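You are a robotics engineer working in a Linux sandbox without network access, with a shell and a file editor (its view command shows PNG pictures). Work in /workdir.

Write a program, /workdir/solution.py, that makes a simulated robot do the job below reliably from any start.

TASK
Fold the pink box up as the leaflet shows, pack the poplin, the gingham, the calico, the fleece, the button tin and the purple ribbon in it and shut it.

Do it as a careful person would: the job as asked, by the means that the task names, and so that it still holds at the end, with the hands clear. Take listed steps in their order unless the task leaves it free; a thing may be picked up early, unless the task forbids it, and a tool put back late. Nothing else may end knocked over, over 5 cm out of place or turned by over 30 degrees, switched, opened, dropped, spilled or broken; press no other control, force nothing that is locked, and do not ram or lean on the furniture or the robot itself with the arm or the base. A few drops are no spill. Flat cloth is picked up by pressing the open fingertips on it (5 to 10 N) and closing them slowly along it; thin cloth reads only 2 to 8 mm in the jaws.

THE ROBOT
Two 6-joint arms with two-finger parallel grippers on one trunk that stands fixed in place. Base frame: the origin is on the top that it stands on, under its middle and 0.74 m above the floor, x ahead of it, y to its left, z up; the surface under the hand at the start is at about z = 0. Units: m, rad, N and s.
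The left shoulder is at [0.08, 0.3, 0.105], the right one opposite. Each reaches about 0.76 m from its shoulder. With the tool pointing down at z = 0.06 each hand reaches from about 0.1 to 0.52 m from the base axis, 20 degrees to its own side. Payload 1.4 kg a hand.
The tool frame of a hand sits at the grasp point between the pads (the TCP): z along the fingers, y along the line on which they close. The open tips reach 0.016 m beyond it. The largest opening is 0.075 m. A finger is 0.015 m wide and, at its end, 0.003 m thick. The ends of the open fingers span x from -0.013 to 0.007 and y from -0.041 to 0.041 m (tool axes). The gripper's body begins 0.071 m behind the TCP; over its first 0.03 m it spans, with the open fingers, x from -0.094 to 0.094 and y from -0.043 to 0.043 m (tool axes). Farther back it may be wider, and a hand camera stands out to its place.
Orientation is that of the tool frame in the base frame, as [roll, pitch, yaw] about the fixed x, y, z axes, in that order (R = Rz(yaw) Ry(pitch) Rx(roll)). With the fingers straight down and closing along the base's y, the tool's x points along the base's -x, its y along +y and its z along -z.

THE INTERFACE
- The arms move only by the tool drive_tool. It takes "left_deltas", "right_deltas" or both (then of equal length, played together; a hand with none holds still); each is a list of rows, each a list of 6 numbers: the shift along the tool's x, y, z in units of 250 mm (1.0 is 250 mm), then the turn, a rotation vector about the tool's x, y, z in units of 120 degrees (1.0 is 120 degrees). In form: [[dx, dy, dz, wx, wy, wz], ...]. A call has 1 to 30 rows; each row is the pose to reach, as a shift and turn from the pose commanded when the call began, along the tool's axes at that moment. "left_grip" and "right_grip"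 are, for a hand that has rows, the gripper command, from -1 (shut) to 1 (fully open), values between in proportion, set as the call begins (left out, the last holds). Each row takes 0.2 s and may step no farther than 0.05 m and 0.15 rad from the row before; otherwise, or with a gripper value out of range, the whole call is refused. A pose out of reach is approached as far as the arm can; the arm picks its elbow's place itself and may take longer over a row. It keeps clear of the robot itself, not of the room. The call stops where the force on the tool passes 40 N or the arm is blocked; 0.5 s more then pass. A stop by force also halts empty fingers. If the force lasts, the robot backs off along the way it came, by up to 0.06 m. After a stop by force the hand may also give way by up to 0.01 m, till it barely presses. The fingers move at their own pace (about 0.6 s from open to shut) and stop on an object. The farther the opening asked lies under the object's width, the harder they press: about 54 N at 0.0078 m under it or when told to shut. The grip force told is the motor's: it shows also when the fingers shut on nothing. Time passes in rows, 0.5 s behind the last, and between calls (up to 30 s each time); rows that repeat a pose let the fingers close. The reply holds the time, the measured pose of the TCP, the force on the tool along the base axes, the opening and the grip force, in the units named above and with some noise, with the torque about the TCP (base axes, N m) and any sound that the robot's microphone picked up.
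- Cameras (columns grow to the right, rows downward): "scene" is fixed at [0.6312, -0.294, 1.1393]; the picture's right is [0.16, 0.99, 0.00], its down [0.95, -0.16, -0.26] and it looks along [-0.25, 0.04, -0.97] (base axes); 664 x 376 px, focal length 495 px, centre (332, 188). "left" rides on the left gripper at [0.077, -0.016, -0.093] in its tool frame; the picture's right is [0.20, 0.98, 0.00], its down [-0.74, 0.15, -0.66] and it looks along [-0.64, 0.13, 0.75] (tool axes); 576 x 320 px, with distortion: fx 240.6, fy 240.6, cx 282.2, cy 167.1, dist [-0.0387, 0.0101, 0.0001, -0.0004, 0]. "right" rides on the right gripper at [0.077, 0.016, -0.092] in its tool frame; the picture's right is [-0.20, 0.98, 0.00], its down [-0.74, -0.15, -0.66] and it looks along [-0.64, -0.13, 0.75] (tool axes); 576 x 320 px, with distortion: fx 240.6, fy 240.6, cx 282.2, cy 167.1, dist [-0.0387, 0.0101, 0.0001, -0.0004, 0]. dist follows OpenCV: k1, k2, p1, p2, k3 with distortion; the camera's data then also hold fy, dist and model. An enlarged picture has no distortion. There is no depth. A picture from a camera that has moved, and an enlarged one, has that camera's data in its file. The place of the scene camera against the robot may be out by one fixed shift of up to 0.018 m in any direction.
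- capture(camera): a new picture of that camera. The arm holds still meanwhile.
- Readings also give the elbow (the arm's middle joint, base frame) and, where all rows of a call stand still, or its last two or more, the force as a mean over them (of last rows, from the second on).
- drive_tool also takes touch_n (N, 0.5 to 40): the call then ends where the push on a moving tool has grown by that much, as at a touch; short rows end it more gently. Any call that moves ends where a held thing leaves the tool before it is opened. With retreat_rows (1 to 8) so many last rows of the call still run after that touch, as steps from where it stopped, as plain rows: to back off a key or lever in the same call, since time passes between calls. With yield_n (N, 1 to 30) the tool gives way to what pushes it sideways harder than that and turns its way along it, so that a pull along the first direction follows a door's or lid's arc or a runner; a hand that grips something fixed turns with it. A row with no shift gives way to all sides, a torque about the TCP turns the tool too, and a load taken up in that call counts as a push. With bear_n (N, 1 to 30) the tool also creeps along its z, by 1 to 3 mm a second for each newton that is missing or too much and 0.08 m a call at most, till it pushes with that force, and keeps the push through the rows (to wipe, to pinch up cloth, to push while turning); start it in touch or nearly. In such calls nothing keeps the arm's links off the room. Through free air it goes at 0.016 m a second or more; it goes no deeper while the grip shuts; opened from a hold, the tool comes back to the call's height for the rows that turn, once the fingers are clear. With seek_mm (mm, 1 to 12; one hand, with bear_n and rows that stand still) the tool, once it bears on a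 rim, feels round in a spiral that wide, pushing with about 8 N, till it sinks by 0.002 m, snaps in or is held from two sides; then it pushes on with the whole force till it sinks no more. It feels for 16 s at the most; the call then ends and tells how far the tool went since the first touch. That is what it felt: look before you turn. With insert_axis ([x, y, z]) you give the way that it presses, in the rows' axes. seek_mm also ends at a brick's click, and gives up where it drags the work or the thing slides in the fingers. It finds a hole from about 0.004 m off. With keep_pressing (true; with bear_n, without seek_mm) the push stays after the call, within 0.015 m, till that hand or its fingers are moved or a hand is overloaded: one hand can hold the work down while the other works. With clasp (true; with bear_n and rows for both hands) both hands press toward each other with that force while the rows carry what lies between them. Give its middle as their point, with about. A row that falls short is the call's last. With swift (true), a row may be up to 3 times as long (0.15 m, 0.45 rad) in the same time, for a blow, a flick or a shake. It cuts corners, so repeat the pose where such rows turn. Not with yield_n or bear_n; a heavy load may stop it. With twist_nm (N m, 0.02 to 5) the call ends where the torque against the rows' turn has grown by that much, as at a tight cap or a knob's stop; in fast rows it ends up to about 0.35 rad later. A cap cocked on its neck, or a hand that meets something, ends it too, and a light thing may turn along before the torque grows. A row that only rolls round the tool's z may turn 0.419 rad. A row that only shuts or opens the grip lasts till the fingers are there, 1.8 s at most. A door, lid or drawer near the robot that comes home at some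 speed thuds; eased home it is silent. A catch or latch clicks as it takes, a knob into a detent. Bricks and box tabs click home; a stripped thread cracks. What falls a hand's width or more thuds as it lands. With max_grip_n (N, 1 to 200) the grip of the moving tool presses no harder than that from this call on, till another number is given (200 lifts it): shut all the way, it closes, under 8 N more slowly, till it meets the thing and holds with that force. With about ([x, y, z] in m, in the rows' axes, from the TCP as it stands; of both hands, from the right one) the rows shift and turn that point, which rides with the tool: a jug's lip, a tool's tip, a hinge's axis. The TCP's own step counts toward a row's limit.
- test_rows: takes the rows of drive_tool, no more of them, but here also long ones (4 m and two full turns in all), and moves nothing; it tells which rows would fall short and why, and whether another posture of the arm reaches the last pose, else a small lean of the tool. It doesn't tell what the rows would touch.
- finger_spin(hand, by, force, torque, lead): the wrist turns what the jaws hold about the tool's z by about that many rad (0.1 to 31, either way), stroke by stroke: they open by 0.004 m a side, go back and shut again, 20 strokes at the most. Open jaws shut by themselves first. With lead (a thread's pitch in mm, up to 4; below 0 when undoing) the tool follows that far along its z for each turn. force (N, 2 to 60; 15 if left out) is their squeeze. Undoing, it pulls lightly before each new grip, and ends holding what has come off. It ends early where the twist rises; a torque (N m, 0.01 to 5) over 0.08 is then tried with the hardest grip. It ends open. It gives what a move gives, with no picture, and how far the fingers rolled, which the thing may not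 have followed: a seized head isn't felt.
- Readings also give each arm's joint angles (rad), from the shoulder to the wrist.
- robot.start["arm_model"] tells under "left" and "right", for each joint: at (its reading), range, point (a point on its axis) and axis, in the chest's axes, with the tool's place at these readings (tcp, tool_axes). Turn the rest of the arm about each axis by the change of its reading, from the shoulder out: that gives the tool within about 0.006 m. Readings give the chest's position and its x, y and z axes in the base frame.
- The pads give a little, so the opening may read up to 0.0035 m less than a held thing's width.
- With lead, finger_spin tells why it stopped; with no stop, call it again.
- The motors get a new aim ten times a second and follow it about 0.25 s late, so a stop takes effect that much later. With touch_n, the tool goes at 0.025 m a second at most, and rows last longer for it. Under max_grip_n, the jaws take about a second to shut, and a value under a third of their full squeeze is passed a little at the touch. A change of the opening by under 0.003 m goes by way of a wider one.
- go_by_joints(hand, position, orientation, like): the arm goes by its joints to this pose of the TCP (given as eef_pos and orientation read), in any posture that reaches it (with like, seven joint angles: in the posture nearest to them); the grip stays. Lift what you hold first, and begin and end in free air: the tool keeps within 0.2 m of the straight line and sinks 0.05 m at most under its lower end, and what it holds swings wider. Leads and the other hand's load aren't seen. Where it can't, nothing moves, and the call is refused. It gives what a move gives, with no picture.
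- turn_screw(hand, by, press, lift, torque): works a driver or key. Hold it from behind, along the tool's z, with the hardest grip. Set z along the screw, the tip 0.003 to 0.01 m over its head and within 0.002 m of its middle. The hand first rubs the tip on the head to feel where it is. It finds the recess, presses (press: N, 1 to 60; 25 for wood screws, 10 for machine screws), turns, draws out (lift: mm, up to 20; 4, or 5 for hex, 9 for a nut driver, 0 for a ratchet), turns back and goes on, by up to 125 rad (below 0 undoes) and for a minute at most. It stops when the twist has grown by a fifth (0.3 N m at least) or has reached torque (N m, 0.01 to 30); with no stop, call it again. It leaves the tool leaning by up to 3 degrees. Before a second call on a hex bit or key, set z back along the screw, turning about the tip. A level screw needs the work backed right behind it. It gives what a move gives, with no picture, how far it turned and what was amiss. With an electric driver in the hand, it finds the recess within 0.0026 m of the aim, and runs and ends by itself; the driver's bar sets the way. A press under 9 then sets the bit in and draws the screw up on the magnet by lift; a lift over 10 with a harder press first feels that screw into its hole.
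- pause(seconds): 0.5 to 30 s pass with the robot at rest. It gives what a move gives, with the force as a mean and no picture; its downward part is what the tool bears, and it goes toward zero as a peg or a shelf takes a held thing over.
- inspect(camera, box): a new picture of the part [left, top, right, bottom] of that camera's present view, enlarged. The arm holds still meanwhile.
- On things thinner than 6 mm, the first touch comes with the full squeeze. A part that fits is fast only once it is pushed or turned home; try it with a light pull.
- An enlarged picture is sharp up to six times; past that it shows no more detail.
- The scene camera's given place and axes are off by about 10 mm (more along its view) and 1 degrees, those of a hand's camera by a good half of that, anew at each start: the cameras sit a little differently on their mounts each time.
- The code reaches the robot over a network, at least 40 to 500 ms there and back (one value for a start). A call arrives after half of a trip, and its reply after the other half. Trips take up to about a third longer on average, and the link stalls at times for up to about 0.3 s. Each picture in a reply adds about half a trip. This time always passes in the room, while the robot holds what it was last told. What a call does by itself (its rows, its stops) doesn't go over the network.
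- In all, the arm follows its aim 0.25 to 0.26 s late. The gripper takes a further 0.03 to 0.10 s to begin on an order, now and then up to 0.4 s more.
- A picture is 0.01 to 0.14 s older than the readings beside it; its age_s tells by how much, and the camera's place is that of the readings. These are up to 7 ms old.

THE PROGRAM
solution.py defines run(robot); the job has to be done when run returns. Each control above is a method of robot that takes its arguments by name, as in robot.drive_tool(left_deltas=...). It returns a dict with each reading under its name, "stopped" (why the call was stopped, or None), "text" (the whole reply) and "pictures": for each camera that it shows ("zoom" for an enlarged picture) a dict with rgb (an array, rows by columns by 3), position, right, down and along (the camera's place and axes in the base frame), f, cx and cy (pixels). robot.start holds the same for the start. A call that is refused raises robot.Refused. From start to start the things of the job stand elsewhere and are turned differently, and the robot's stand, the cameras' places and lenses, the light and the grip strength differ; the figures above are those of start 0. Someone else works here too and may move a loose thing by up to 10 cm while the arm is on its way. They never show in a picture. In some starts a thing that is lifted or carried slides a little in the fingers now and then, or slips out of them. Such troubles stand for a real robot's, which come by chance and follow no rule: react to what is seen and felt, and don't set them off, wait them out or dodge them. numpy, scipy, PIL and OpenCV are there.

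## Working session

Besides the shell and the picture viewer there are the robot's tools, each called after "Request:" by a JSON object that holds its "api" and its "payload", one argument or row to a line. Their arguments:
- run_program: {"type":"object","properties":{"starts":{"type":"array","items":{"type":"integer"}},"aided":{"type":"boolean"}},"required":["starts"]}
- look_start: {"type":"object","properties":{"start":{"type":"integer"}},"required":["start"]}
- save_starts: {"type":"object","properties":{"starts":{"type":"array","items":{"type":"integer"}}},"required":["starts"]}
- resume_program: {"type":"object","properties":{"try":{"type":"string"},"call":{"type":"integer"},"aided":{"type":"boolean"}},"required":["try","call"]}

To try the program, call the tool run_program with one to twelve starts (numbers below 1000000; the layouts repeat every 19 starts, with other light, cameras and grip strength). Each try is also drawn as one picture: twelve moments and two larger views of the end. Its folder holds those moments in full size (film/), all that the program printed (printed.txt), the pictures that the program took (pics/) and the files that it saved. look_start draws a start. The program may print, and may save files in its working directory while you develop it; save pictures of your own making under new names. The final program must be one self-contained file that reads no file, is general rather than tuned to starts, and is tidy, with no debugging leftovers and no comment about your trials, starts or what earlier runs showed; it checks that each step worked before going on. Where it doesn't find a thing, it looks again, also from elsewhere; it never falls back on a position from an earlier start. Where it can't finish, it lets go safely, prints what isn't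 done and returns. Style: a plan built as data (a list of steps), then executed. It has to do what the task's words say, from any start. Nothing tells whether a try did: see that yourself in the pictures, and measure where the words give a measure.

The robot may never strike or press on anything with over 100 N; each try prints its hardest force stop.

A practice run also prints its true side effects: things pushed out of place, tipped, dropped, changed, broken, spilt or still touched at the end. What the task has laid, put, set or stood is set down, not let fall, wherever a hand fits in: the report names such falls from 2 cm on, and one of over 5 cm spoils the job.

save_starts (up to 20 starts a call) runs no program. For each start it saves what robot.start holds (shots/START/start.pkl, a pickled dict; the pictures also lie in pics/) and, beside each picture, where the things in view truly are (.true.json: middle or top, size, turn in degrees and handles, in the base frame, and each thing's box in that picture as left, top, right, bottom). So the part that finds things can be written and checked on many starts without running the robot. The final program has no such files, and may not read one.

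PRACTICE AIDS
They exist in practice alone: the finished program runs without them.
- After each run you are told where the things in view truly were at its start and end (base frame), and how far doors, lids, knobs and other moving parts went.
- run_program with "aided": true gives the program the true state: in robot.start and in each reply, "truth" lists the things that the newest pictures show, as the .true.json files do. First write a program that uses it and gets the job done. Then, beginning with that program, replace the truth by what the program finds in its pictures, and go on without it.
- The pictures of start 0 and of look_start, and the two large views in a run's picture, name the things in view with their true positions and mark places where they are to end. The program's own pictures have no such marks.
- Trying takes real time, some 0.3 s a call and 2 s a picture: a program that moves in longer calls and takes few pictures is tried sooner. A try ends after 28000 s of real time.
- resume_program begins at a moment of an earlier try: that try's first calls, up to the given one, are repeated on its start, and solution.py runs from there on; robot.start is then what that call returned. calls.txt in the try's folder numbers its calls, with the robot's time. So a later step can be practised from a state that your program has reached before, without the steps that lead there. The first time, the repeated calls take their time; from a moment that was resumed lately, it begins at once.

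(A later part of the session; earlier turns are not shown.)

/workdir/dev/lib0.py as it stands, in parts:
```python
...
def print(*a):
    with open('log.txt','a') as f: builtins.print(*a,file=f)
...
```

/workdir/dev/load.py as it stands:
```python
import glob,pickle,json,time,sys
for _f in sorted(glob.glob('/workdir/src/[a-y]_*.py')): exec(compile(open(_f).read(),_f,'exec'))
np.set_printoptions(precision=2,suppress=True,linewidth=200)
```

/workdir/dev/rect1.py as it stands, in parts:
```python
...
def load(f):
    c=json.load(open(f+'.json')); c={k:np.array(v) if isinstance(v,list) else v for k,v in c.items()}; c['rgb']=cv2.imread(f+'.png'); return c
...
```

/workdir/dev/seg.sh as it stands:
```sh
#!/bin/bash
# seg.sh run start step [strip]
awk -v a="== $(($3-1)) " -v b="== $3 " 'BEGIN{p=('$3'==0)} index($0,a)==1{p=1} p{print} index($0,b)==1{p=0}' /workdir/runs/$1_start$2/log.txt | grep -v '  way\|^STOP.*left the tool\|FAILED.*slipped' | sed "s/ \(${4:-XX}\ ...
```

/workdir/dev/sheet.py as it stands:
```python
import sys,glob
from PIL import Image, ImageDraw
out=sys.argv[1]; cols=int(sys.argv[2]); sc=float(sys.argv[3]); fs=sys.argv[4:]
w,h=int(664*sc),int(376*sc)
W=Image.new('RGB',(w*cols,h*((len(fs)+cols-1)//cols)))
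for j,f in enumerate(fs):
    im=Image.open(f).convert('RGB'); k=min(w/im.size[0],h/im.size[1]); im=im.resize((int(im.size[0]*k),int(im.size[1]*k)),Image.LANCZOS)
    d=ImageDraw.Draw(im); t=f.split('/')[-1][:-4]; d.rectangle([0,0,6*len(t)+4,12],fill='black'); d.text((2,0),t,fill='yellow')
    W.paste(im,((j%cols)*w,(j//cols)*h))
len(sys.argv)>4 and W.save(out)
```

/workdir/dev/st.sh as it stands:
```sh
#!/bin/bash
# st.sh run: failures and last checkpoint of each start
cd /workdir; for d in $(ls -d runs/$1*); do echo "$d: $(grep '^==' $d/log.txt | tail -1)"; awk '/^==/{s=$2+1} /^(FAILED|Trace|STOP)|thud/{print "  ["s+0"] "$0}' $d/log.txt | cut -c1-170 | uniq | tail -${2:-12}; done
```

View /tmp/a.png

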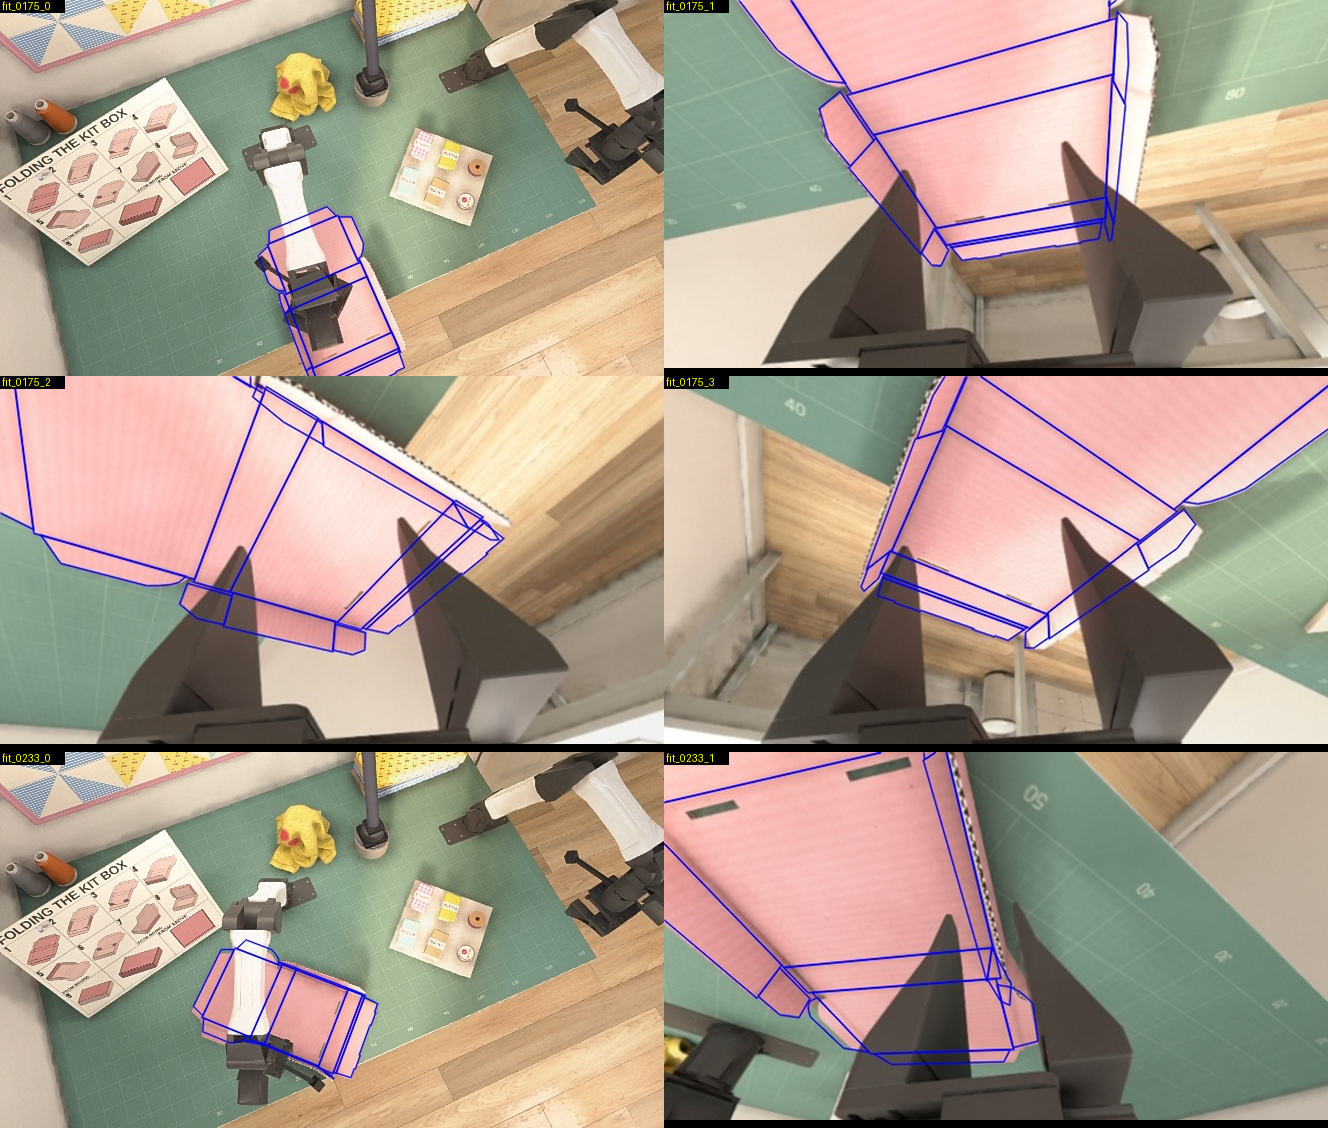

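```bash
cd /workdir && for s in 38 39 42 47 51 52 54; do echo "--- $s"; for st in 12 13; do dev/seg.sh 095 $s $st 'FW\|WT\|IW\|LFE\|RFE' | grep -v 'chk\|^==' | tail -7 | sed -n '2,4p;7p' | cut -c1-150; done; done
```

```text
--- 38
   . 432 pinch r tip (112 103 16) lag (1 -1 0) F (0 0 1) gap 1.9/53.6 T[379 -325 150.0 2] RS89 RBE-13
   . 434 pinch r tip (84 31 18) lag (0 -4 3) F (-0 0 2) gap 2.2/53.7 T[383 -319 151.0 1] RS89 RBE149
   . 436 pinch r tip (69 66 18) lag (4 -1 -1) F (0 -0 0) gap 1.9/54.3 T[374 -300 161.0 1] RS89 RBE83
 fit 442 0.96 d26/10.8 E[377 -302 161.3] RBE89 | T[374 -300 161.0 0] RS89 RBE83
   . 463 pinch r tip (-110 103 16) lag (2 -1 0) F (0 -0 0) gap 2.2/53.8 T[380 -325 150.0 2] LS89 LBE-16 RBE83
   . 465 pinch r tip (-86 33 20) lag (-2 -2 4) F (2 1 1) gap 2.2/54.3 T[382 -323 151.0 2] LS89 LBE151
   . 467 pinch r tip (-67 64 18) lag (-2 -2 -0) F (-1 0 1) gap 2.2/53.9 T[383 -321 150.0 1] LS89 LBE92 RBE83
 fit 473 0.95 d6/0.6 E[385 -323 150.2] LBE92 | T[383 -321 150.0 0] RS89 RBE83
--- 39
   . 397 pinch r tip (111 102 16) lag (-1 -2 -0) F (-0 1 1) gap 2.3/54.0 T[388 -332 150.0 2] RS89 RBE-15
   . 399 pinch r tip (83 32 18) lag (-1 -3 2) F (-0 0 3) gap 2.3/53.7 T[393 -323 152.0 2] RS89 RBE147
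   . 401 pinch r tip (65 65 19) lag (-0 -1 0) F (-2 -1 0) gap 2.3/54.0 T[384 -298 166.0 3] RS89 RBE77
 fit 407 0.88 d36/16.1 E[381 -293 166.6] RBE89 | T[384 -298 166.0 0] RS89 RBE77
   . 428 pinch r tip (-112 103 19) lag (-2 -1 3) F (-0 0 0) gap 1.9/53.3 T[388 -335 151.0 1] LS89 LBE-13 RBE77
   . 430 pinch r tip (-88 33 22) lag (-4 -2 6) F (3 1 1) gap 1.9/54.2 T[391 -332 151.0 1] LS89 LBE151
   . 432 pinch r tip (-70 64 21) lag (-5 -2 3) F (0 1 -0) gap 1.9/54.5 T[393 -330 150.0 1] LS89 LBE92 RBE77
 fit 438 0.90 d8/0.5 E[390 -326 150.0] LBE90 | T[393 -330 150.0 0] RS89 RBE77
--- 42
   . 375 pinch r tip (111 102 18) lag (0 -2 2) F (-1 0 1) gap 2.2/49.8 T[390 -334 150.0 1] RS89 RBE-12
   . 377 pinch r tip (83 32 20) lag (-1 -4 4) F (-1 0 4) gap 2.2/50.2 T[394 -328 151.0 1] RS89 RBE149
   . 379 pinch r tip (68 66 19) lag (3 -0 1) F (0 -1 0) gap 2.2/49.7 T[389 -322 156.0 1] RS89 RBE89
 fit 385 0.94 d13/4.8 E[381 -319 155.1] RBE90 | T[389 -322 156.0 0] RS89 RBE89
   . 398 pinch r tip (-66 67 56) lag (1 1 -2) F (1 -0 0) gap 22.0/0.0 T[488 -309 107.0 0] LS89 LBE61 RBE89
 fit 402 0.06 d67/12.3 E[382 -252 142.7] LBE89 | T[488 -309 107.0 0] RS89 LBE61 RBE89
 fit 402 0.06 d67/12.3 E[382 -252 142.7] LBE89 | T[488 -309 107.0 0] RS89 LBE61 RBE89
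 fit 402 0.91 d9/2.0 E[479 -306 107.1] LBE-14 | T[488 -309 107.0 0] RS89 LBE61 RBE89
--- 47
   . 448 pinch r tip (110 103 17) lag (-0 -1 1) F (1 0 1) gap 2.0/59.1 T[393 -331 151.0 2] RS89 RBE-13
   . 450 pinch r tip (84 30 18) lag (-0 -5 2) F (-2 -0 3) gap 2.0/59.0 T[395 -326 150.0 1] RS89 RBE150
   . 452 pinch r tip (67 66 19) lag (2 -1 0) F (-1 -0 1) gap 2.0/59.2 T[390 -323 154.0 2] RS89 RBE90
 fit 458 0.89 d9/3.5 E[381 -320 154.0] RBE89 | T[390 -323 154.0 0] RS89 RBE90
 fit 475 0.87 d3/2.1 E[471 -307 111.0] LBE7 | T[480 -311 111.0 0] RS89 LBE63 RBE89
 fit 479 0.10 d78/25.2 E[435 -264 128.8] LBE89 | T[480 -311 111.0 0] RS89 LBE63 RBE89
 fit 479 0.10 d78/25.2 E[435 -264 128.8] LBE89 | T[480 -311 111.0 0] RS89 LBE63 RBE89
 fit 479 0.86 d2/1.8 E[472 -308 110.8] LBE8 | T[480 -311 111.0 0] RS89 LBE63 RBE89
--- 51
   . 463 pinch r tip (111 104 16) lag (0 -1 -0) F (0 0 1) gap 2.0/60.0 T[376 -322 150.0 2] RS89 RBE-13
   . 465 pinch r tip (84 31 17) lag (0 -5 1) F (-1 1 5) gap 2.0/59.7 T[380 -316 150.0 1] RS89 RBE149
   . 467 pinch r tip (66 67 17) lag (1 0 -1) F (-0 -1 1) gap 2.0/59.8 T[373 -301 159.0 1] RS89 RBE84
 fit 473 0.95 d22/9.8 E[379 -307 160.0] RBE89 | T[373 -301 159.0 0] RS89 RBE84
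   . 494 pinch r tip (-112 106 14) lag (-2 2 -2) F (-1 0 1) gap 2.0/59.9 T[378 -321 150.0 1] LS89 LBE-12 RBE84
   . 496 pinch r tip (-85 32 17) lag (-2 -3 2) F (1 1 2) gap 2.0/60.0 T[381 -318 150.0 2] LS89 LBE150
   . 498 pinch r tip (-68 65 17) lag (-3 -1 -2) F (-1 -1 1) gap 2.0/59.7 T[385 -317 147.0 2] LS89 LBE90 RBE84
 fit 504 0.95 d10/2.6 E[392 -322 148.0] LBE89 | T[386 -317 147.0 0] RS89 RBE84
--- 52
   . 398 pinch r tip (111 104 15) lag (-0 -0 -1) F (-0 0 1) gap 2.0/50.2 T[392 -295 150.0 2] RS89 RBE-14
   . 400 pinch r tip (85 33 17) lag (1 -2 2) F (-1 0 3) gap 2.0/50.2 T[394 -289 151.0 1] RS89 RBE149
   . 402 pinch r tip (67 67 17) lag (2 1 -1) F (-1 -1 0) gap 2.0/49.7 T[388 -274 160.0 1] RS89 RBE84
 fit 408 0.88 d22/9.8 E[393 -270 159.8] RBE89 | T[389 -274 160.0 0] RS89 RBE84
   . 429 pinch r tip (-110 105 16) lag (0 1 0) F (-0 -0 1) gap 2.2/49.7 T[391 -293 151.0 1] LS89 LBE-13 RBE84
   . 431 pinch r tip (-87 34 19) lag (-3 -1 3) F (-0 -1 2) gap 2.2/50.1 T[393 -292 152.0 2] LS89 LBE151
   . 433 pinch r tip (-69 65 18) lag (-4 -1 -0) F (-0 -1 1) gap 2.2/49.9 T[394 -290 151.0 1] LS89 LBE93 RBE84
 fit 439 0.90 d4/0.3 E[399 -286 151.2] LBE89 | T[394 -290 151.0 0] RS89 RBE84
--- 54
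   . 405 pinch r tip (111 103 16) lag (0 -1 0) F (0 1 1) gap 2.0/58.8 T[385 -345 151.0 1] RS89 RBE-13
   . 407 pinch r tip (85 31 17) lag (1 -5 1) F (0 -0 4) gap 2.0/59.2 T[388 -340 151.0 1] RS89 RBE150
   . 409 pinch r tip (69 65 18) lag (4 -2 -1) F (-2 1 1) gap 2.0/59.3 T[376 -308 168.0 1] RS89 RBE77
 fit 415 0.94 d40/16.7 E[366 -291 167.2] RBE89 | T[376 -308 168.0 0] LS90 RS89 RBE77
   . 479 pinch r tip (-65 79 16) lag (2 -1 -2) F (-1 0 1) gap 2.0/59.6 T[387 -345 151.0 0] LS89 LBE73 RBE77
   . 480 pinch r tip (-86 32 20) lag (-2 -3 5) F (-3 -0 3) gap 2.0/59.3 T[389 -345 153.0 3] LS90 LBE152 RBE77
   . 482 pinch r tip (-66 65 16) lag (-1 -2 -3) F (2 0 -1) gap 2.0/59.1 T[389 -345 152.0 1] LS90 LBE94 RBE77
 fit 488 0.94 d2/1.3 E[379 -328 151.4] LBE93 | T[389 -345 152.0 0] LS90 RS89 RBE77
```

```bash
cd /workdir && for s in 42 47 54; do echo "--- $s"; dev/seg.sh 095 $s 13 'FW\|WT\|IW\|LFE\|RFE' | grep -v 'chk\|^==\| fit' | cut -c1-150 | head -24; done;  for s in 43 45 47 38 51; do echo "--- $s"; for st in 5 6; do dev/seg.sh 095 $s $st 'FW\|WT\|IW\|LBE\|RBE' | grep -v 'chk\|^==\| fit' | tail -5 | head -3| cut -c1-150; done; done
```

```text
--- 42
   . 391 pinch r tip (-111 102 17) lag (0 -2 1) F (-0 0 -0) gap 24.5/0.0 T[389 -322 156.0 0] LS89 LBE-16 RBE89
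   . 392 pinch r tip (-111 102 15) lag (0 -2 -1) F (-0 0 1) gap 2.2/49.9 T[391 -322 156.0 1] LS89 LBE-14 RBE89
   . 394 pinch r tip (-83 31 17) lag (1 -4 2) F (-0 0 1) gap 2.2/49.8 T[431 -296 136.0 3] LS89 LBE129
   . 396 pinch r tip (-68 67 18) lag (-2 1 -0) F (-3 -0 0) gap 2.2/50.0 T[488 -309 107.0 3] LS89 LBE45 RBE89
   . 397 grip r tip (-67 67 18) lag (-1 0 -1) F (-1 0 0) gap 22.0/0.1 T[488 -309 107.0 0] LS89 LBE59 RBE89
   . 398 pinch r tip (-66 67 56) lag (1 1 -2) F (1 -0 0) gap 22.0/0.0 T[488 -309 107.0 0] LS89 LBE61 RBE89
--- 47
   . 464 pinch r tip (-113 103 17) lag (-1 -1 2) F (-0 1 1) gap 24.1/0.0 T[390 -323 154.0 0] LS89 LBE-17 RBE90
   . 465 pinch r tip (-112 103 15) lag (-0 -1 -1) F (-0 -0 1) gap 2.0/59.2 T[391 -323 154.0 2] LS89 LBE-16 RBE90
   . 467 pinch r tip (-81 31 18) lag (3 -4 2) F (1 -0 1) gap 2.0/59.6 T[422 -301 138.0 3] LS89 LBE133
   . 469 pinch r tip (-68 67 18) lag (-3 0 -0) F (-1 -0 0) gap 2.0/58.9 T[481 -311 111.0 2] LS89 LBE50 RBE89
   . 470 grip r tip (-67 67 18) lag (-2 0 -0) F (-0 0 0) gap 21.9/0.0 T[481 -311 111.0 0] LS89 LBE63 RBE89
   . 471 pinch r tip (-67 66 57) lag (1 -0 -2) F (4 1 -1) gap 21.9/0.0 T[480 -311 111.0 0] LS89 LBE63 RBE89
--- 54
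   . 421 pinch r tip (102 -2 20) lag (-1 -2 2) F (-1 0 -0) gap 30.2/0.0 T[376 -308 168.0 0] RS89 RBE77
   . 422 pinch r tip (102 -2 19) lag (-1 -2 2) F (-0 -0 1) gap 2.0/58.8 T[376 -307 168.0 2] RS89 RBE77
   . 423 pinch r tip (79 2 21) lag (3 -2 -1) F (0 0 -1) gap 2.0/59.6 T[387 -343 151.0 2] RS89 RBE77
   . 424 pinch r tip (105 -2 19) lag (3 -2 2) F (-0 -1 2) gap 2.0/59.2 T[387 -344 151.0 2] RS89 RBE77
   . 425 grip r tip (105 -2 19) lag (2 -2 1) F (-0 -0 1) gap 22.0/0.0 T[387 -343 151.0 0] RS89 RBE77
   . 426 pinch r tip (109 -0 57) lag (3 -0 -4) F (0 1 -2) gap 22.0/0.1 T[387 -343 151.0 0] RS89 RBE77
   . 435 pinch r tip (-112 103 16) lag (-0 -1 0) F (-0 -0 1) gap 24.4/0.0 T[387 -343 151.0 0] LS90 LBE-16 RBE77
   . 436 pinch r tip (-113 102 15) lag (-1 -2 -1) F (1 0 0) gap 2.0/59.0 T[388 -344 152.0 2] LS89 LBE-15 RBE77
   . 438 pinch r tip (-81 32 18) lag (3 -3 2) F (-0 -1 1) gap 2.0/59.0 T[419 -325 136.0 3] LS89 LBE134
   . 440 pinch r tip (-67 65 18) lag (-2 -1 -0) F (-0 0 1) gap 2.0/58.8 T[441 -330 125.0 2] LS89 LBE68 RBE77
   . 441 grip r tip (-65 66 16) lag (1 -0 -2) F (-1 0 0) gap 22.0/0.1 T[441 -330 125.0 0] LS89 LBE68 RBE77
   . 442 pinch r tip (-64 68 53) lag (3 2 -5) F (3 1 -1) gap 22.0/0.0 T[441 -330 125.0 0] LS89 LBE68 RBE77
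FAILED 455 expect the left back ear stands at 70 degrees
   . 464 pinch r tip (105 -2 17) lag (2 -2 -1) F (-0 1 -0) gap 30.4/0.0 T[441 -330 125.0 0] RS89 RBE77
   . 465 pinch r tip (105 -2 16) lag (2 -2 -2) F (-0 -1 0) gap 2.0/59.2 T[439 -328 125.0 2] RS89 RBE77
   . 466 pinch r tip (112 95 19) lag (2 0 -4) F (-0 0 -0) gap 2.0/58.9 T[387 -345 151.0 2] RS89 RBE77
   . 467 pinch r tip (104 -1 17) lag (1 -1 -1) F (1 -1 0) gap 2.0/59.2 T[388 -345 151.0 2] RS89 RBE77
   . 468 grip r tip (104 -0 15) lag (2 -0 -2) F (-1 -0 0) gap 22.0/0.0 T[387 -345 151.0 0] RS89 RBE77
   . 469 pinch r tip (107 -1 57) lag (1 -1 -4) F (0 1 -2) gap 22.0/0.1 T[387 -345 151.0 0] RS89 RBE77
   . 478 pinch r tip (-65 79 18) lag (2 -1 -1) F (-1 0 0) gap 23.5/0.2 T[387 -345 151.0 0] LS89 LBE68 RBE77
   . 479 pinch r tip (-65 79 16) lag (2 -1 -2) F (-1 0 1) gap 2.0/59.6 T[387 -345 151.0 0] LS89 LBE73 RBE77
   . 480 pinch r tip (-86 32 20) lag (-2 -3 5) F (-3 -0 3) gap 2.0/59.3 T[389 -345 153.0 3] LS90 LBE152 RBE77
   . 482 pinch r tip (-66 65 16) lag (-1 -2 -3) F (2 0 -1) gap 2.0/59.1 T[389 -345 152.0 1] LS90 LBE94 RBE77
   . 483 grip r tip (-65 65 16) lag (-0 -1 -2) F (-0 0 0) gap 22.0/0.1 T[389 -345 152.0 0] LS90 LBE91 RBE77
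--- 43
   . 259 pinch r tip (117 -102 16) lag (-0 0 0) F (-1 -0 0) gap 1.9/57.3 T[362 -398 -175.0 0] RS87 LFE-15 RFE-24
   . 261 pinch r tip (82 -30 19) lag (-1 6 4) F (-1 -2 4) gap 2.2/56.5 T[363 -402 -175.0 1] LS89 RS88 RFE150
   . 263 pinch r tip (65 -66 19) lag (-0 0 0) F (2 -0 -1) gap 1.9/57.0 T[360 -399 -176.0 0] RS87 LFE-15 RFE93
   . 276 pinch r tip (-112 -102 16) lag (0 2 -0) F (1 -0 0) gap 2.2/56.5 T[360 -400 -176.0 0] LS87 LFE-16 RFE90
   . 278 pinch r tip (-80 -31 21) lag (4 4 5) F (-1 0 2) gap 2.2/56.8 T[377 -428 -162.0 2] LS87 LFE135 RFE90 BW2
   . 280 pinch r tip (-66 -65 19) lag (-0 1 1) F (1 -1 -0) gap 2.2/56.9 T[380 -421 -161.0 0] LS86 LFE79 RFE90
--- 45
   . 319 pinch r tip (113 -104 18) lag (0 -0 2) F (-0 -1 1) gap 2.0/54.5 T[354 -381 -176.0 0] RS87 LFE-15 RFE-16
   . 321 pinch r tip (82 -29 19) lag (-2 7 3) F (0 0 4) gap 2.2/54.6 T[355 -385 -176.0 0] LS86 RS87 RFE150
   . 323 pinch r tip (65 -66 20) lag (-0 0 2) F (-2 0 2) gap 2.0/55.0 T[350 -384 -178.0 0] RS87 LFE-15 RFE92
   . 336 pinch r tip (-110 -104 16) lag (2 -0 -0) F (-0 0 0) gap 2.2/55.1 T[348 -384 -178.0 0] LS87 LFE-16 RFE89
   . 338 pinch r tip (-78 -30 20) lag (5 5 5) F (1 -0 2) gap 2.2/55.2 T[359 -410 -167.0 2] LS87 LFE137 RFE89 BW2
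   . 340 pinch r tip (-64 -67 18) lag (1 -0 0) F (0 1 -2) gap 2.2/54.7 T[363 -401 -166.0 0] LS87 LFE82 RFE89
--- 47
   . 280 pinch r tip (113 -103 16) lag (0 1 -0) F (0 -0 0) gap 2.0/59.3 T[360 -395 -175.0 0] RS87 LFE-17 RFE-16
   . 282 pinch r tip (83 -30 19) lag (-1 6 3) F (-0 0 4) gap 2.0/58.6 T[361 -399 -175.0 1] LS86 RS88 RFE150
   . 284 pinch r tip (65 -66 18) lag (-0 0 -1) F (1 0 -1) gap 2.0/59.1 T[359 -396 -176.0 0] RS88 LFE-16 RFE93
   . 297 pinch r tip (-112 -103 15) lag (1 1 -0) F (-0 -0 1) gap 2.0/59.5 T[359 -396 -176.0 0] LS87 RS88 LFE-17 RFE89
   . 299 pinch r tip (-79 -30 21) lag (5 5 5) F (-1 -1 2) gap 2.0/59.1 T[373 -423 -164.0 2] LS87 LFE136 RFE89 BW2
   . 301 pinch r tip (-65 -65 19) lag (0 1 0) F (1 -0 -0) gap 2.0/58.9 T[376 -414 -164.0 0] LS87 LFE82 RFE89
--- 38
   . 296 pinch r tip (113 -105 17) lag (1 -1 1) F (-0 -0 1) gap 1.9/54.2 T[347 -387 -175.0 0] RS87 LFE-16 RFE-16
   . 298 pinch r tip (83 -30 18) lag (-1 5 2) F (0 -1 4) gap 2.2/53.9 T[347 -390 -175.0 1] LS86 RS88 RFE149
   . 300 pinch r tip (66 -68 19) lag (0 -1 0) F (-2 1 2) gap 1.9/53.5 T[343 -389 -177.0 0] RS87 LFE-16 RFE91
   . 313 pinch r tip (-112 -106 17) lag (1 -2 1) F (1 0 0) gap 2.2/53.8 T[343 -389 -177.0 0] LS86 LFE-16 RFE89
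   . 315 pinch r tip (-86 -31 21) lag (-2 5 5) F (2 -1 2) gap 2.2/54.5 T[346 -388 -179.0 1] LS89 LFE152 RFE89
   . 317 pinch r tip (-67 -67 20) lag (-2 -1 1) F (-0 1 0) gap 2.2/54.3 T[347 -387 -178.0 0] LS88 LFE94 RFE89
--- 51
   . 308 pinch r tip (112 -105 16) lag (-0 -1 0) F (1 0 0) gap 2.0/60.0 T[343 -385 -176.0 0] RS87 LFE-13 RFE-16
   . 310 pinch r tip (84 -29 18) lag (-0 6 2) F (-1 -0 4) gap 2.0/59.8 T[343 -388 -175.0 1] LS86 RS88 RFE150
   . 312 pinch r tip (66 -67 18) lag (1 -1 0) F (-1 0 -0) gap 2.0/59.7 T[340 -385 -177.0 0] RS87 LFE-13 RFE92
   . 325 pinch r tip (-110 -105 18) lag (1 -1 2) F (-1 -0 1) gap 2.0/60.5 T[340 -385 -177.0 0] LS87 LFE-14 RFE89
   . 327 pinch r tip (-86 -30 21) lag (-2 6 5) F (-2 0 2) gap 2.0/59.6 T[343 -387 -178.0 1] LS89 LFE152 RFE89
   . 329 pinch r tip (-67 -65 20) lag (-2 1 2) F (-2 -0 1) gap 2.0/60.7 T[343 -386 -177.0 0] LS88 LFE94 RFE89
```

```bash
cd /workdir && cat dev/clash.py; for d in runs/08[3-9]* runs/09*; do l=$(grep -A1 '^== 23' $d/log.txt 2>/dev/null | tail -1 | cut -c1-60); [ -n "$l" ] && echo "$d $(( ${d##*start} % 19 )) $l $(grep '^==' $d/log.txt | tail -1 | cut -c1-6)"; done; ls runs/095_start47/film | head -20; ls runs/095_start47/fit_09[0-4]*jpg
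```

```text
# offline hand model: signed distance (mm, approximate) of points given in the tool frame
def hand_sdf(p,gap,side):
    x,y,z=(p*1e3).T; box=lambda *a:np.max(a,0)
    t=np.interp(z,[-50,-12,16],[23,6,3]); ay=abs(y)-gap/2; xl=np.interp(z,[-52,-44,-35,16],[-95,-68,-52,-7])
    cy=-18 if side=='left' else 18
    return np.array([box(z-16,-70-z,x-6.5,(xl-x)*.72,-ay,ay-t),box(z+63,-88-z,x-6.5,-96-x,abs(y)-43),box(z+87,-215-z,np.hypot(x+44,y)-np.where(z<-140,50,30)),
        np.sqrt((x-85)**2+(y-cy)**2+(z+110)**2)-18,box(x-85,-20-x,np.hypot(y-cy*(x+44)/129,z+118)-6)])
PARTS=['finger','plate','motor','camera','stalk']
def panel_points(P,step=4e-3):
    lo,hi=P.outline.min(0),P.outline.max(0); g=np.array([(a,b,lo[2]) for a in np.arange(lo[0]+step/2,hi[0],step) for b in np.arange(lo[1]+step/2,hi[1],step)])
    c=np.float32(P.outline[:,:2]); return np.vstack([g[[cv2.pointPolygonTest(c,(float(a),float(b)),False)>0 for a,b,_ in g]],P.rim,P.outline])
PP={n:panel_points(P) for n,P in PANELS.items()}
def clash(arm,T,gap,box,skip=()):
    fr=box.frames(); r=[]
    for n in PANELS:
        d=hand_sdf(apply(inv(T)@fr[n],PP[n]),gap,arm.side).min(1)-1.5
        if n in skip: d[0]=99
        r.append((round(float(d.min())),AB.get(n,n),PARTS[d.argmin()]))
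    hull=mm(*[(x,s*y,z) for s in(-1,1) for x,y,z in((6.5,gap/2+3,16),(-7,gap/2+3,16),(-95,gap/2+23,-52),(6.5,gap/2+23,-50),(-95,43,-87),(6.5,43,-87),(-95,43,-65),(6.5,43,-65),(100,30,-105),(88,30,-95))])
    r.append((round(float(apply(T,hull)[:,2].min()*1e3)),'table',''))
    return sorted(r)[:2]
runs/084_start2 2  fit 810 0.94 d1/0.0 E[312 -173 -90.6] BW35 LID-1 LW50 RW55  == 25 
runs/084_start6 6  fit 743 0.89 d0/0.0 E[312 -173 -91.1] BW32 LID-1 LW56 RW54  == 25 
runs/086_start27 8  fit 805 0.85 d1/0.2 E[314 -175 -90.4] BW34 LID0 LW59 RW55 | == 25 
runs/086_start50 12  fit 689 0.94 d1/0.2 E[323 -252 -91.0] BW32 LID1 LW53 RW55 | == 24 
runs/095_start38 0  fit 734 0.90 d0/0.1 E[316 -174 -90.4] BW34 LID0 LW54 RW54 | == 25 
runs/095_start39 1  fit 721 0.91 d1/0.3 E[317 -211 -91.2] BW34 LID1 LW55 RW55 | == 25 
runs/095_start47 9  fit 888 0.90 d2/0.8 E[312 -259 -95.5] BW43 LID3 LW51 RW52 | == 23 
runs/095_start51 13  fit 771 0.95 d0/0.2 E[315 -214 -90.7] BW34 LID-0 LW55 RW55  == 25 
runs/095_start52 14  fit 720 0.94 d1/0.2 E[312 -177 -90.8] BW31 LID2 LW53 RW54 | == 25 
runs/095_start54 16  fit 776 0.94 d1/0.3 E[312 -183 -90.6] BW33 LID1 LW55 RW55 | == 25 
00_0s.png
01_765s.png
02_1153s.png
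03_1341s.png
04_1682s.png
05_1928s.png
06_2062s.png
07_2126s.png
08_2194s.png
09_2231s.png
10_2277s.png
11_2301s.png
runs/095_start47/fit_0911_0.jpg
runs/095_start47/fit_0911_1.jpg
runs/095_start47/fit_0916_0.jpg
runs/095_start47/fit_0916_1.jpg
runs/095_start47/fit_0916_2.jpg
runs/095_start47/fit_0920_0.jpg
runs/095_start47/fit_0920_1.jpg
runs/095_start47/fit_0920_2.jpg
runs/095_start47/fit_0920_3.jpg
runs/095_start47/fit_0924_0.jpg
runs/095_start47/fit_0924_1.jpg
runs/095_start47/fit_0934_0.jpg
runs/095_start47/fit_0934_1.jpg
runs/095_start47/fit_0938_0.jpg
runs/095_start47/fit_0938_1.jpg
runs/095_start47/fit_0942_0.jpg
runs/095_start47/fit_0942_1.jpg
runs/095_start47/fit_0947_0.jpg
runs/095_start47/fit_0947_1.jpg
```

```bash
cd /workdir && R=runs/095_start47; python3 dev/sheet.py /tmp/a.png 2 1 $R/fit_0947_0.jpg $R/fit_0947_1.jpg $R/film/06_2062s.png $R/film/07_2126s.png $R/film/08_2194s.png $R/film/11_2301s.png; dev/st.sh 086_start50; dev/seg.sh 086 50 24 'LS\|RS\|LFE\|RFE\|LBE\|RBE\|FW\|WT\|IW' | head -12
```

```text
runs/086_start50: == 24 tuck the lid's wings in call 722 t 1298.6
  [10] STOP 331 stopped in row 2 (right hand): the held thing left the tool; the commanded pose is now the measured one
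  [10] FAILED 331 move_together something has slipped from the jaws
  [10] STOP 332 stopped in row 2 (right hand): the held thing left the tool; the commanded pose is now the measured one
  [10] FAILED 332 move_together something has slipped from the jaws
  [10] STOP 333 stopped in row 2 (right hand): the held thing left the tool; the commanded pose is now the measured one
  [10] FAILED 333 move_together something has slipped from the jaws
  [10] STOP 334 stopped in row 2 (right hand): the held thing left the tool; the commanded pose is now the measured one
  [10] FAILED 334 move_together something has slipped from the jaws
  [10] STOP 341 stopped in row 1 (right hand): the force on the tool passed its limit at 40 N (the readings are from after the stop); the commanded pose is now the me
  [10] FAILED 341 move_together a move was cut short (stopped in row 1 (right hand): the force on the tool passed its limit at 40 N (the readings are from after the stop)
  [25] FAILED 722 move_together a place is out of the right arm's reach
  [25] Trace move_together:283 < _move:1852 < move:270 < travel:323 < travel:1324 < look:1385 < recover:1347 < carry_out:1778 <run_path>.Failed: a place is out of the rig
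== 23 pack the purple ribbon call 685 t 1220.6
 fit 689 0.94 d1/0.2 E[323 -252 -91.0] BW32 LID1 LW53 RW55 | T[325 -244 -92.0 0] BW33 RW50
  chk 693 0.83 d1/0.2 E[323 -253 -91.2] | T[325 -244 -92.0 0] BW33 LW50 RW50 FL89
  chk 698 0.85 d1/0.2 E[323 -251 -91.3] | T[325 -244 -92.0 0] RW50 FL89
   . 699 swing_lid l tip (-63 -54 40) lag (7 6 25) F (-2 -1 6) gap 50.0 T[325 -244 -92.0 0] RW50 FL89
   . 701 swing_lid r tip (88 -9 93) lag (-1 7 1) F (-1 0 1) gap 75.0 T[325 -244 -93.0 0] LW50 RW50 FL89
   . 702 swing_lid l tip (-191 -72 87) lag (1 -1 -1) F (1 -0 0) gap 50.0 T[325 -244 -93.0 0] LID49 LW50 RW50 FL89
   . 704 tuck_wings l tip (-109 -9 120) lag (-1 -1 2) F (-0 1 -1) gap 75.0 T[324 -244 -93.0 0] LID49 LW50 RW50 FL89
   . 705 settle l tip (-109 -8 120) lag (-1 1 2) F (1 1 1) gap 75.0 T[324 -244 -93.0 0] LID49 LW50 RW50 FL89
   . 706 settle l tip (-108 -8 118) lag (0 0 0) F (-0 -1 -0) gap 75.0 T[324 -244 -93.0 0] LID49 LW50 RW50 FL89
   . 707 tuck_wings l tip (-90 -9 93) lag (0 -0 -0) F (-3 -3 -1) gap 75.0 T[324 -244 -93.0 0] LID49 LW50 RW50 FL89
   . 708 tuck_wings l tip (-88 -9 93) lag (2 2 1) F (0 -0 1) gap 75.0 T[324 -244 -93.0 0] LID50 LW49 RW49 FL89
```

View /tmp/a.png

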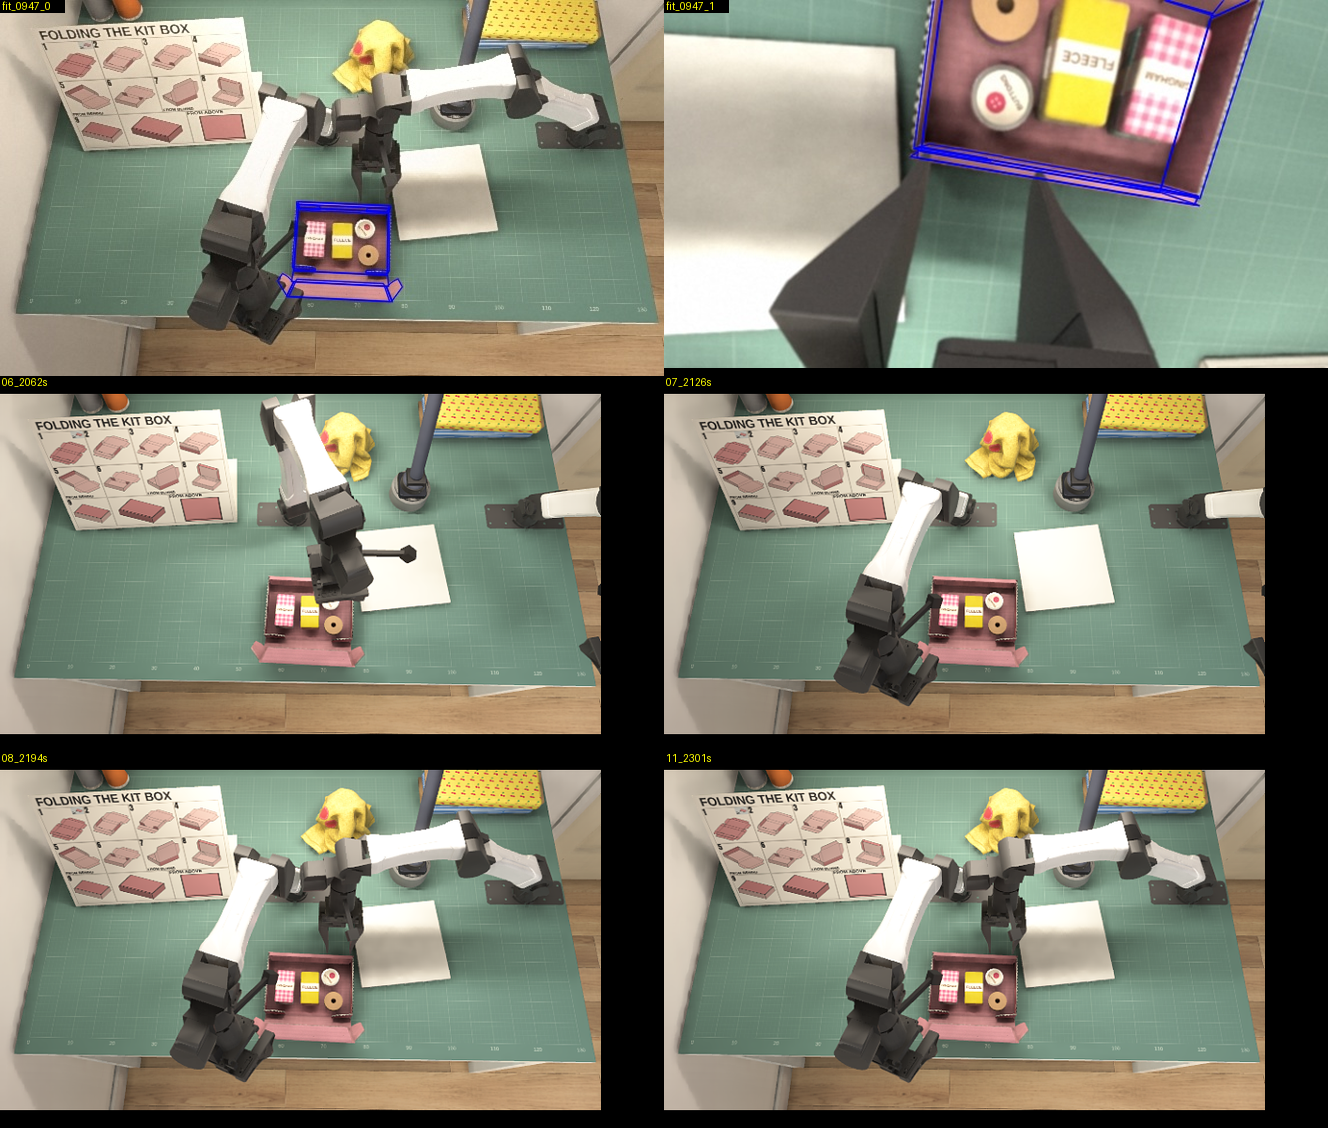

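```bash
cd /workdir && cat dev/t8.py; head -20 runs/095_start92/log.txt; ls runs/095_start92/pics/*.png | head -20; python3 dev/sheet.py /tmp/a.png 4 0.55 $(ls runs/095_start92/pics/*.png | sed -n '4,19p'); python3 -c "
import json,glob
for t in json.load(open(glob.glob('/workdir/shots/92/pics/*scene.true.json')[0])):
    if t['name']=='pink box': print(t)"
```

```text
# offline calibrate on recorded pictures
exec(open('/workdir/dev/load.py').read())
cv2.setNumThreads(1)
import os,re
def P(f):
    d=json.load(open(f[:-4]+'.json')); d['rgb']=cv2.imread(f)[...,::-1]; return Picture(d)
ims=[]
for run in sys.argv[2:]:
    t0=time.time()
    s=int(run.split('start')[1]); st=pickle.load(open(f'/workdir/shots/{s}/start.pkl','rb'))
    tr=[t for t in json.load(open(glob.glob(f'/workdir/shots/{s}/pics/000_scene.true.json')[0]))['things'] if t['name']=='pink box'][0]
    TT=flat(*tr['centre'][:2],tr['yaw']); e=lambda T:'(%.0f %.0f %.1f)'%(*(T-TT)[:2,3]*1e3,wrap(yaw_of(T)-tr['yaw']))
    fs=sorted(glob.glob(run+'/pics/*.png'),key=lambda f:int(os.path.basename(f).split('_')[0]))[3:]
    sc=[f for f in fs if 'scene' in f]; o=[run[5:],'hint',e(find_blank([P(sc[0])]))]; seen=[]
    for side,n in (('right',12),('left',9)):
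        arm=Arm(side,st); ps=[P(f) for f in fs if side in f][:n]
        if not ps: continue
        for p in ps: p.joints=arm.solve(p.camera@inv(arm.mount))
        if side=='right': T=roughly_placed(ps,find_blank([P(sc[0])])); o+=['hand',e(T)]; R=arm
        try: f=fit_arm(arm,ps,T)
        except Failed as x: o+=[str(x)]; continue
        o+=[(len(f.fun)-22)//6,'%.2f'%np.sqrt(np.mean(f.fun**2))]
        if side=='right':
            back=inv(flat(*arm.base[:2,3],yaw_of(arm.base))); T=back@T; arm.adopt(back@arm.base,arm.offset,arm.mount); o+=['recentred',e(T)]
        for p in ps: p.camera=arm.true_pose(p.joints)@arm.mount
        seen+=ps
    p=P(sc[0]); g=p.camera; f=place_camera(p,T,(1,.3),(6,4,4),(25,1.5)); o+=['scene',len(f.fun),'%.2f'%np.mean(abs(f.fun)<.7),np.round(numbers(inv(g)@p.camera),1)]
    row=[]
    for pics in (seen,seen+[p]):
        tb=Table(R.foot); tb.update(pics,Box(T)); o+=['%.3f'%tb.edge]
        row.append(np.dstack([tb.bare*255,(tb.clearance>0)*255,(tb.clearance>.02)*128]).astype(np.uint8).transpose(1,0,2)[50:220,30:350])
    ims.append(np.vstack(row))
    print(*o,'%.0fs'%(time.time()-t0),flush=True)
while len(ims)%3: ims.append(ims[0]*0)
cv2.imwrite(sys.argv[1],np.vstack([np.hstack(ims[i:i+3]) for i in range(0,len(ims),3)]))
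FAILED 39 fit_arm the right camera does not find the blank
FAILED 39 fit_arm the right camera does not find the blank
FAILED 39 fit_arm the right camera does not find the blank
FAILED 39 fit_arm_and_blank the blank is not to be seen
FAILED 78 fit_arm the right camera does not find the blank
FAILED 78 fit_arm the right camera does not find the blank
FAILED 78 fit_arm the right camera does not find the blank
FAILED 78 fit_arm_and_blank the blank is not to be seen
FAILED 116 fit_arm the right camera does not find the blank
FAILED 116 fit_arm the right camera does not find the blank
FAILED 116 fit_arm the right camera does not find the blank
FAILED 116 fit_arm_and_blank the blank is not to be seen
FAILED 154 fit_arm the right camera does not find the blank
FAILED 154 fit_arm the right camera does not find the blank
FAILED 154 fit_arm the right camera does not find the blank
FAILED 154 fit_arm_and_blank the blank is not to be seen
FAILED 192 fit_arm the right camera does not find the blank
FAILED 192 fit_arm the right camera does not find the blank
FAILED 192 fit_arm the right camera does not find the blank
FAILED 192 fit_arm_and_blank the blank is not to be seen
runs/095_start92/pics/000_left.png
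runs/095_start92/pics/000_right.png
runs/095_start92/pics/000_scene.png
runs/095_start92/pics/003_scene.png
runs/095_start92/pics/007_right.png
runs/095_start92/pics/010_right.png
runs/095_start92/pics/014_right.png
runs/095_start92/pics/017_right.png
runs/095_start92/pics/021_right.png
runs/095_start92/pics/025_right.png
runs/095_start92/pics/029_right.png
runs/095_start92/pics/032_right.png
runs/095_start92/pics/036_right.png
runs/095_start92/pics/039_right.png
runs/095_start92/pics/043_right.png
runs/095_start92/pics/046_right.png
runs/095_start92/pics/049_scene.png
runs/095_start92/pics/053_right.png
runs/095_start92/pics/056_right.png
runs/095_start92/pics/060_right.pngTraceback (most recent call last):
  File "<string>", line 4, in <module>
    if t['name']=='pink box': print(t)
       ~^^^^^^^^
TypeError: string indices must be integers, not 'str'
```

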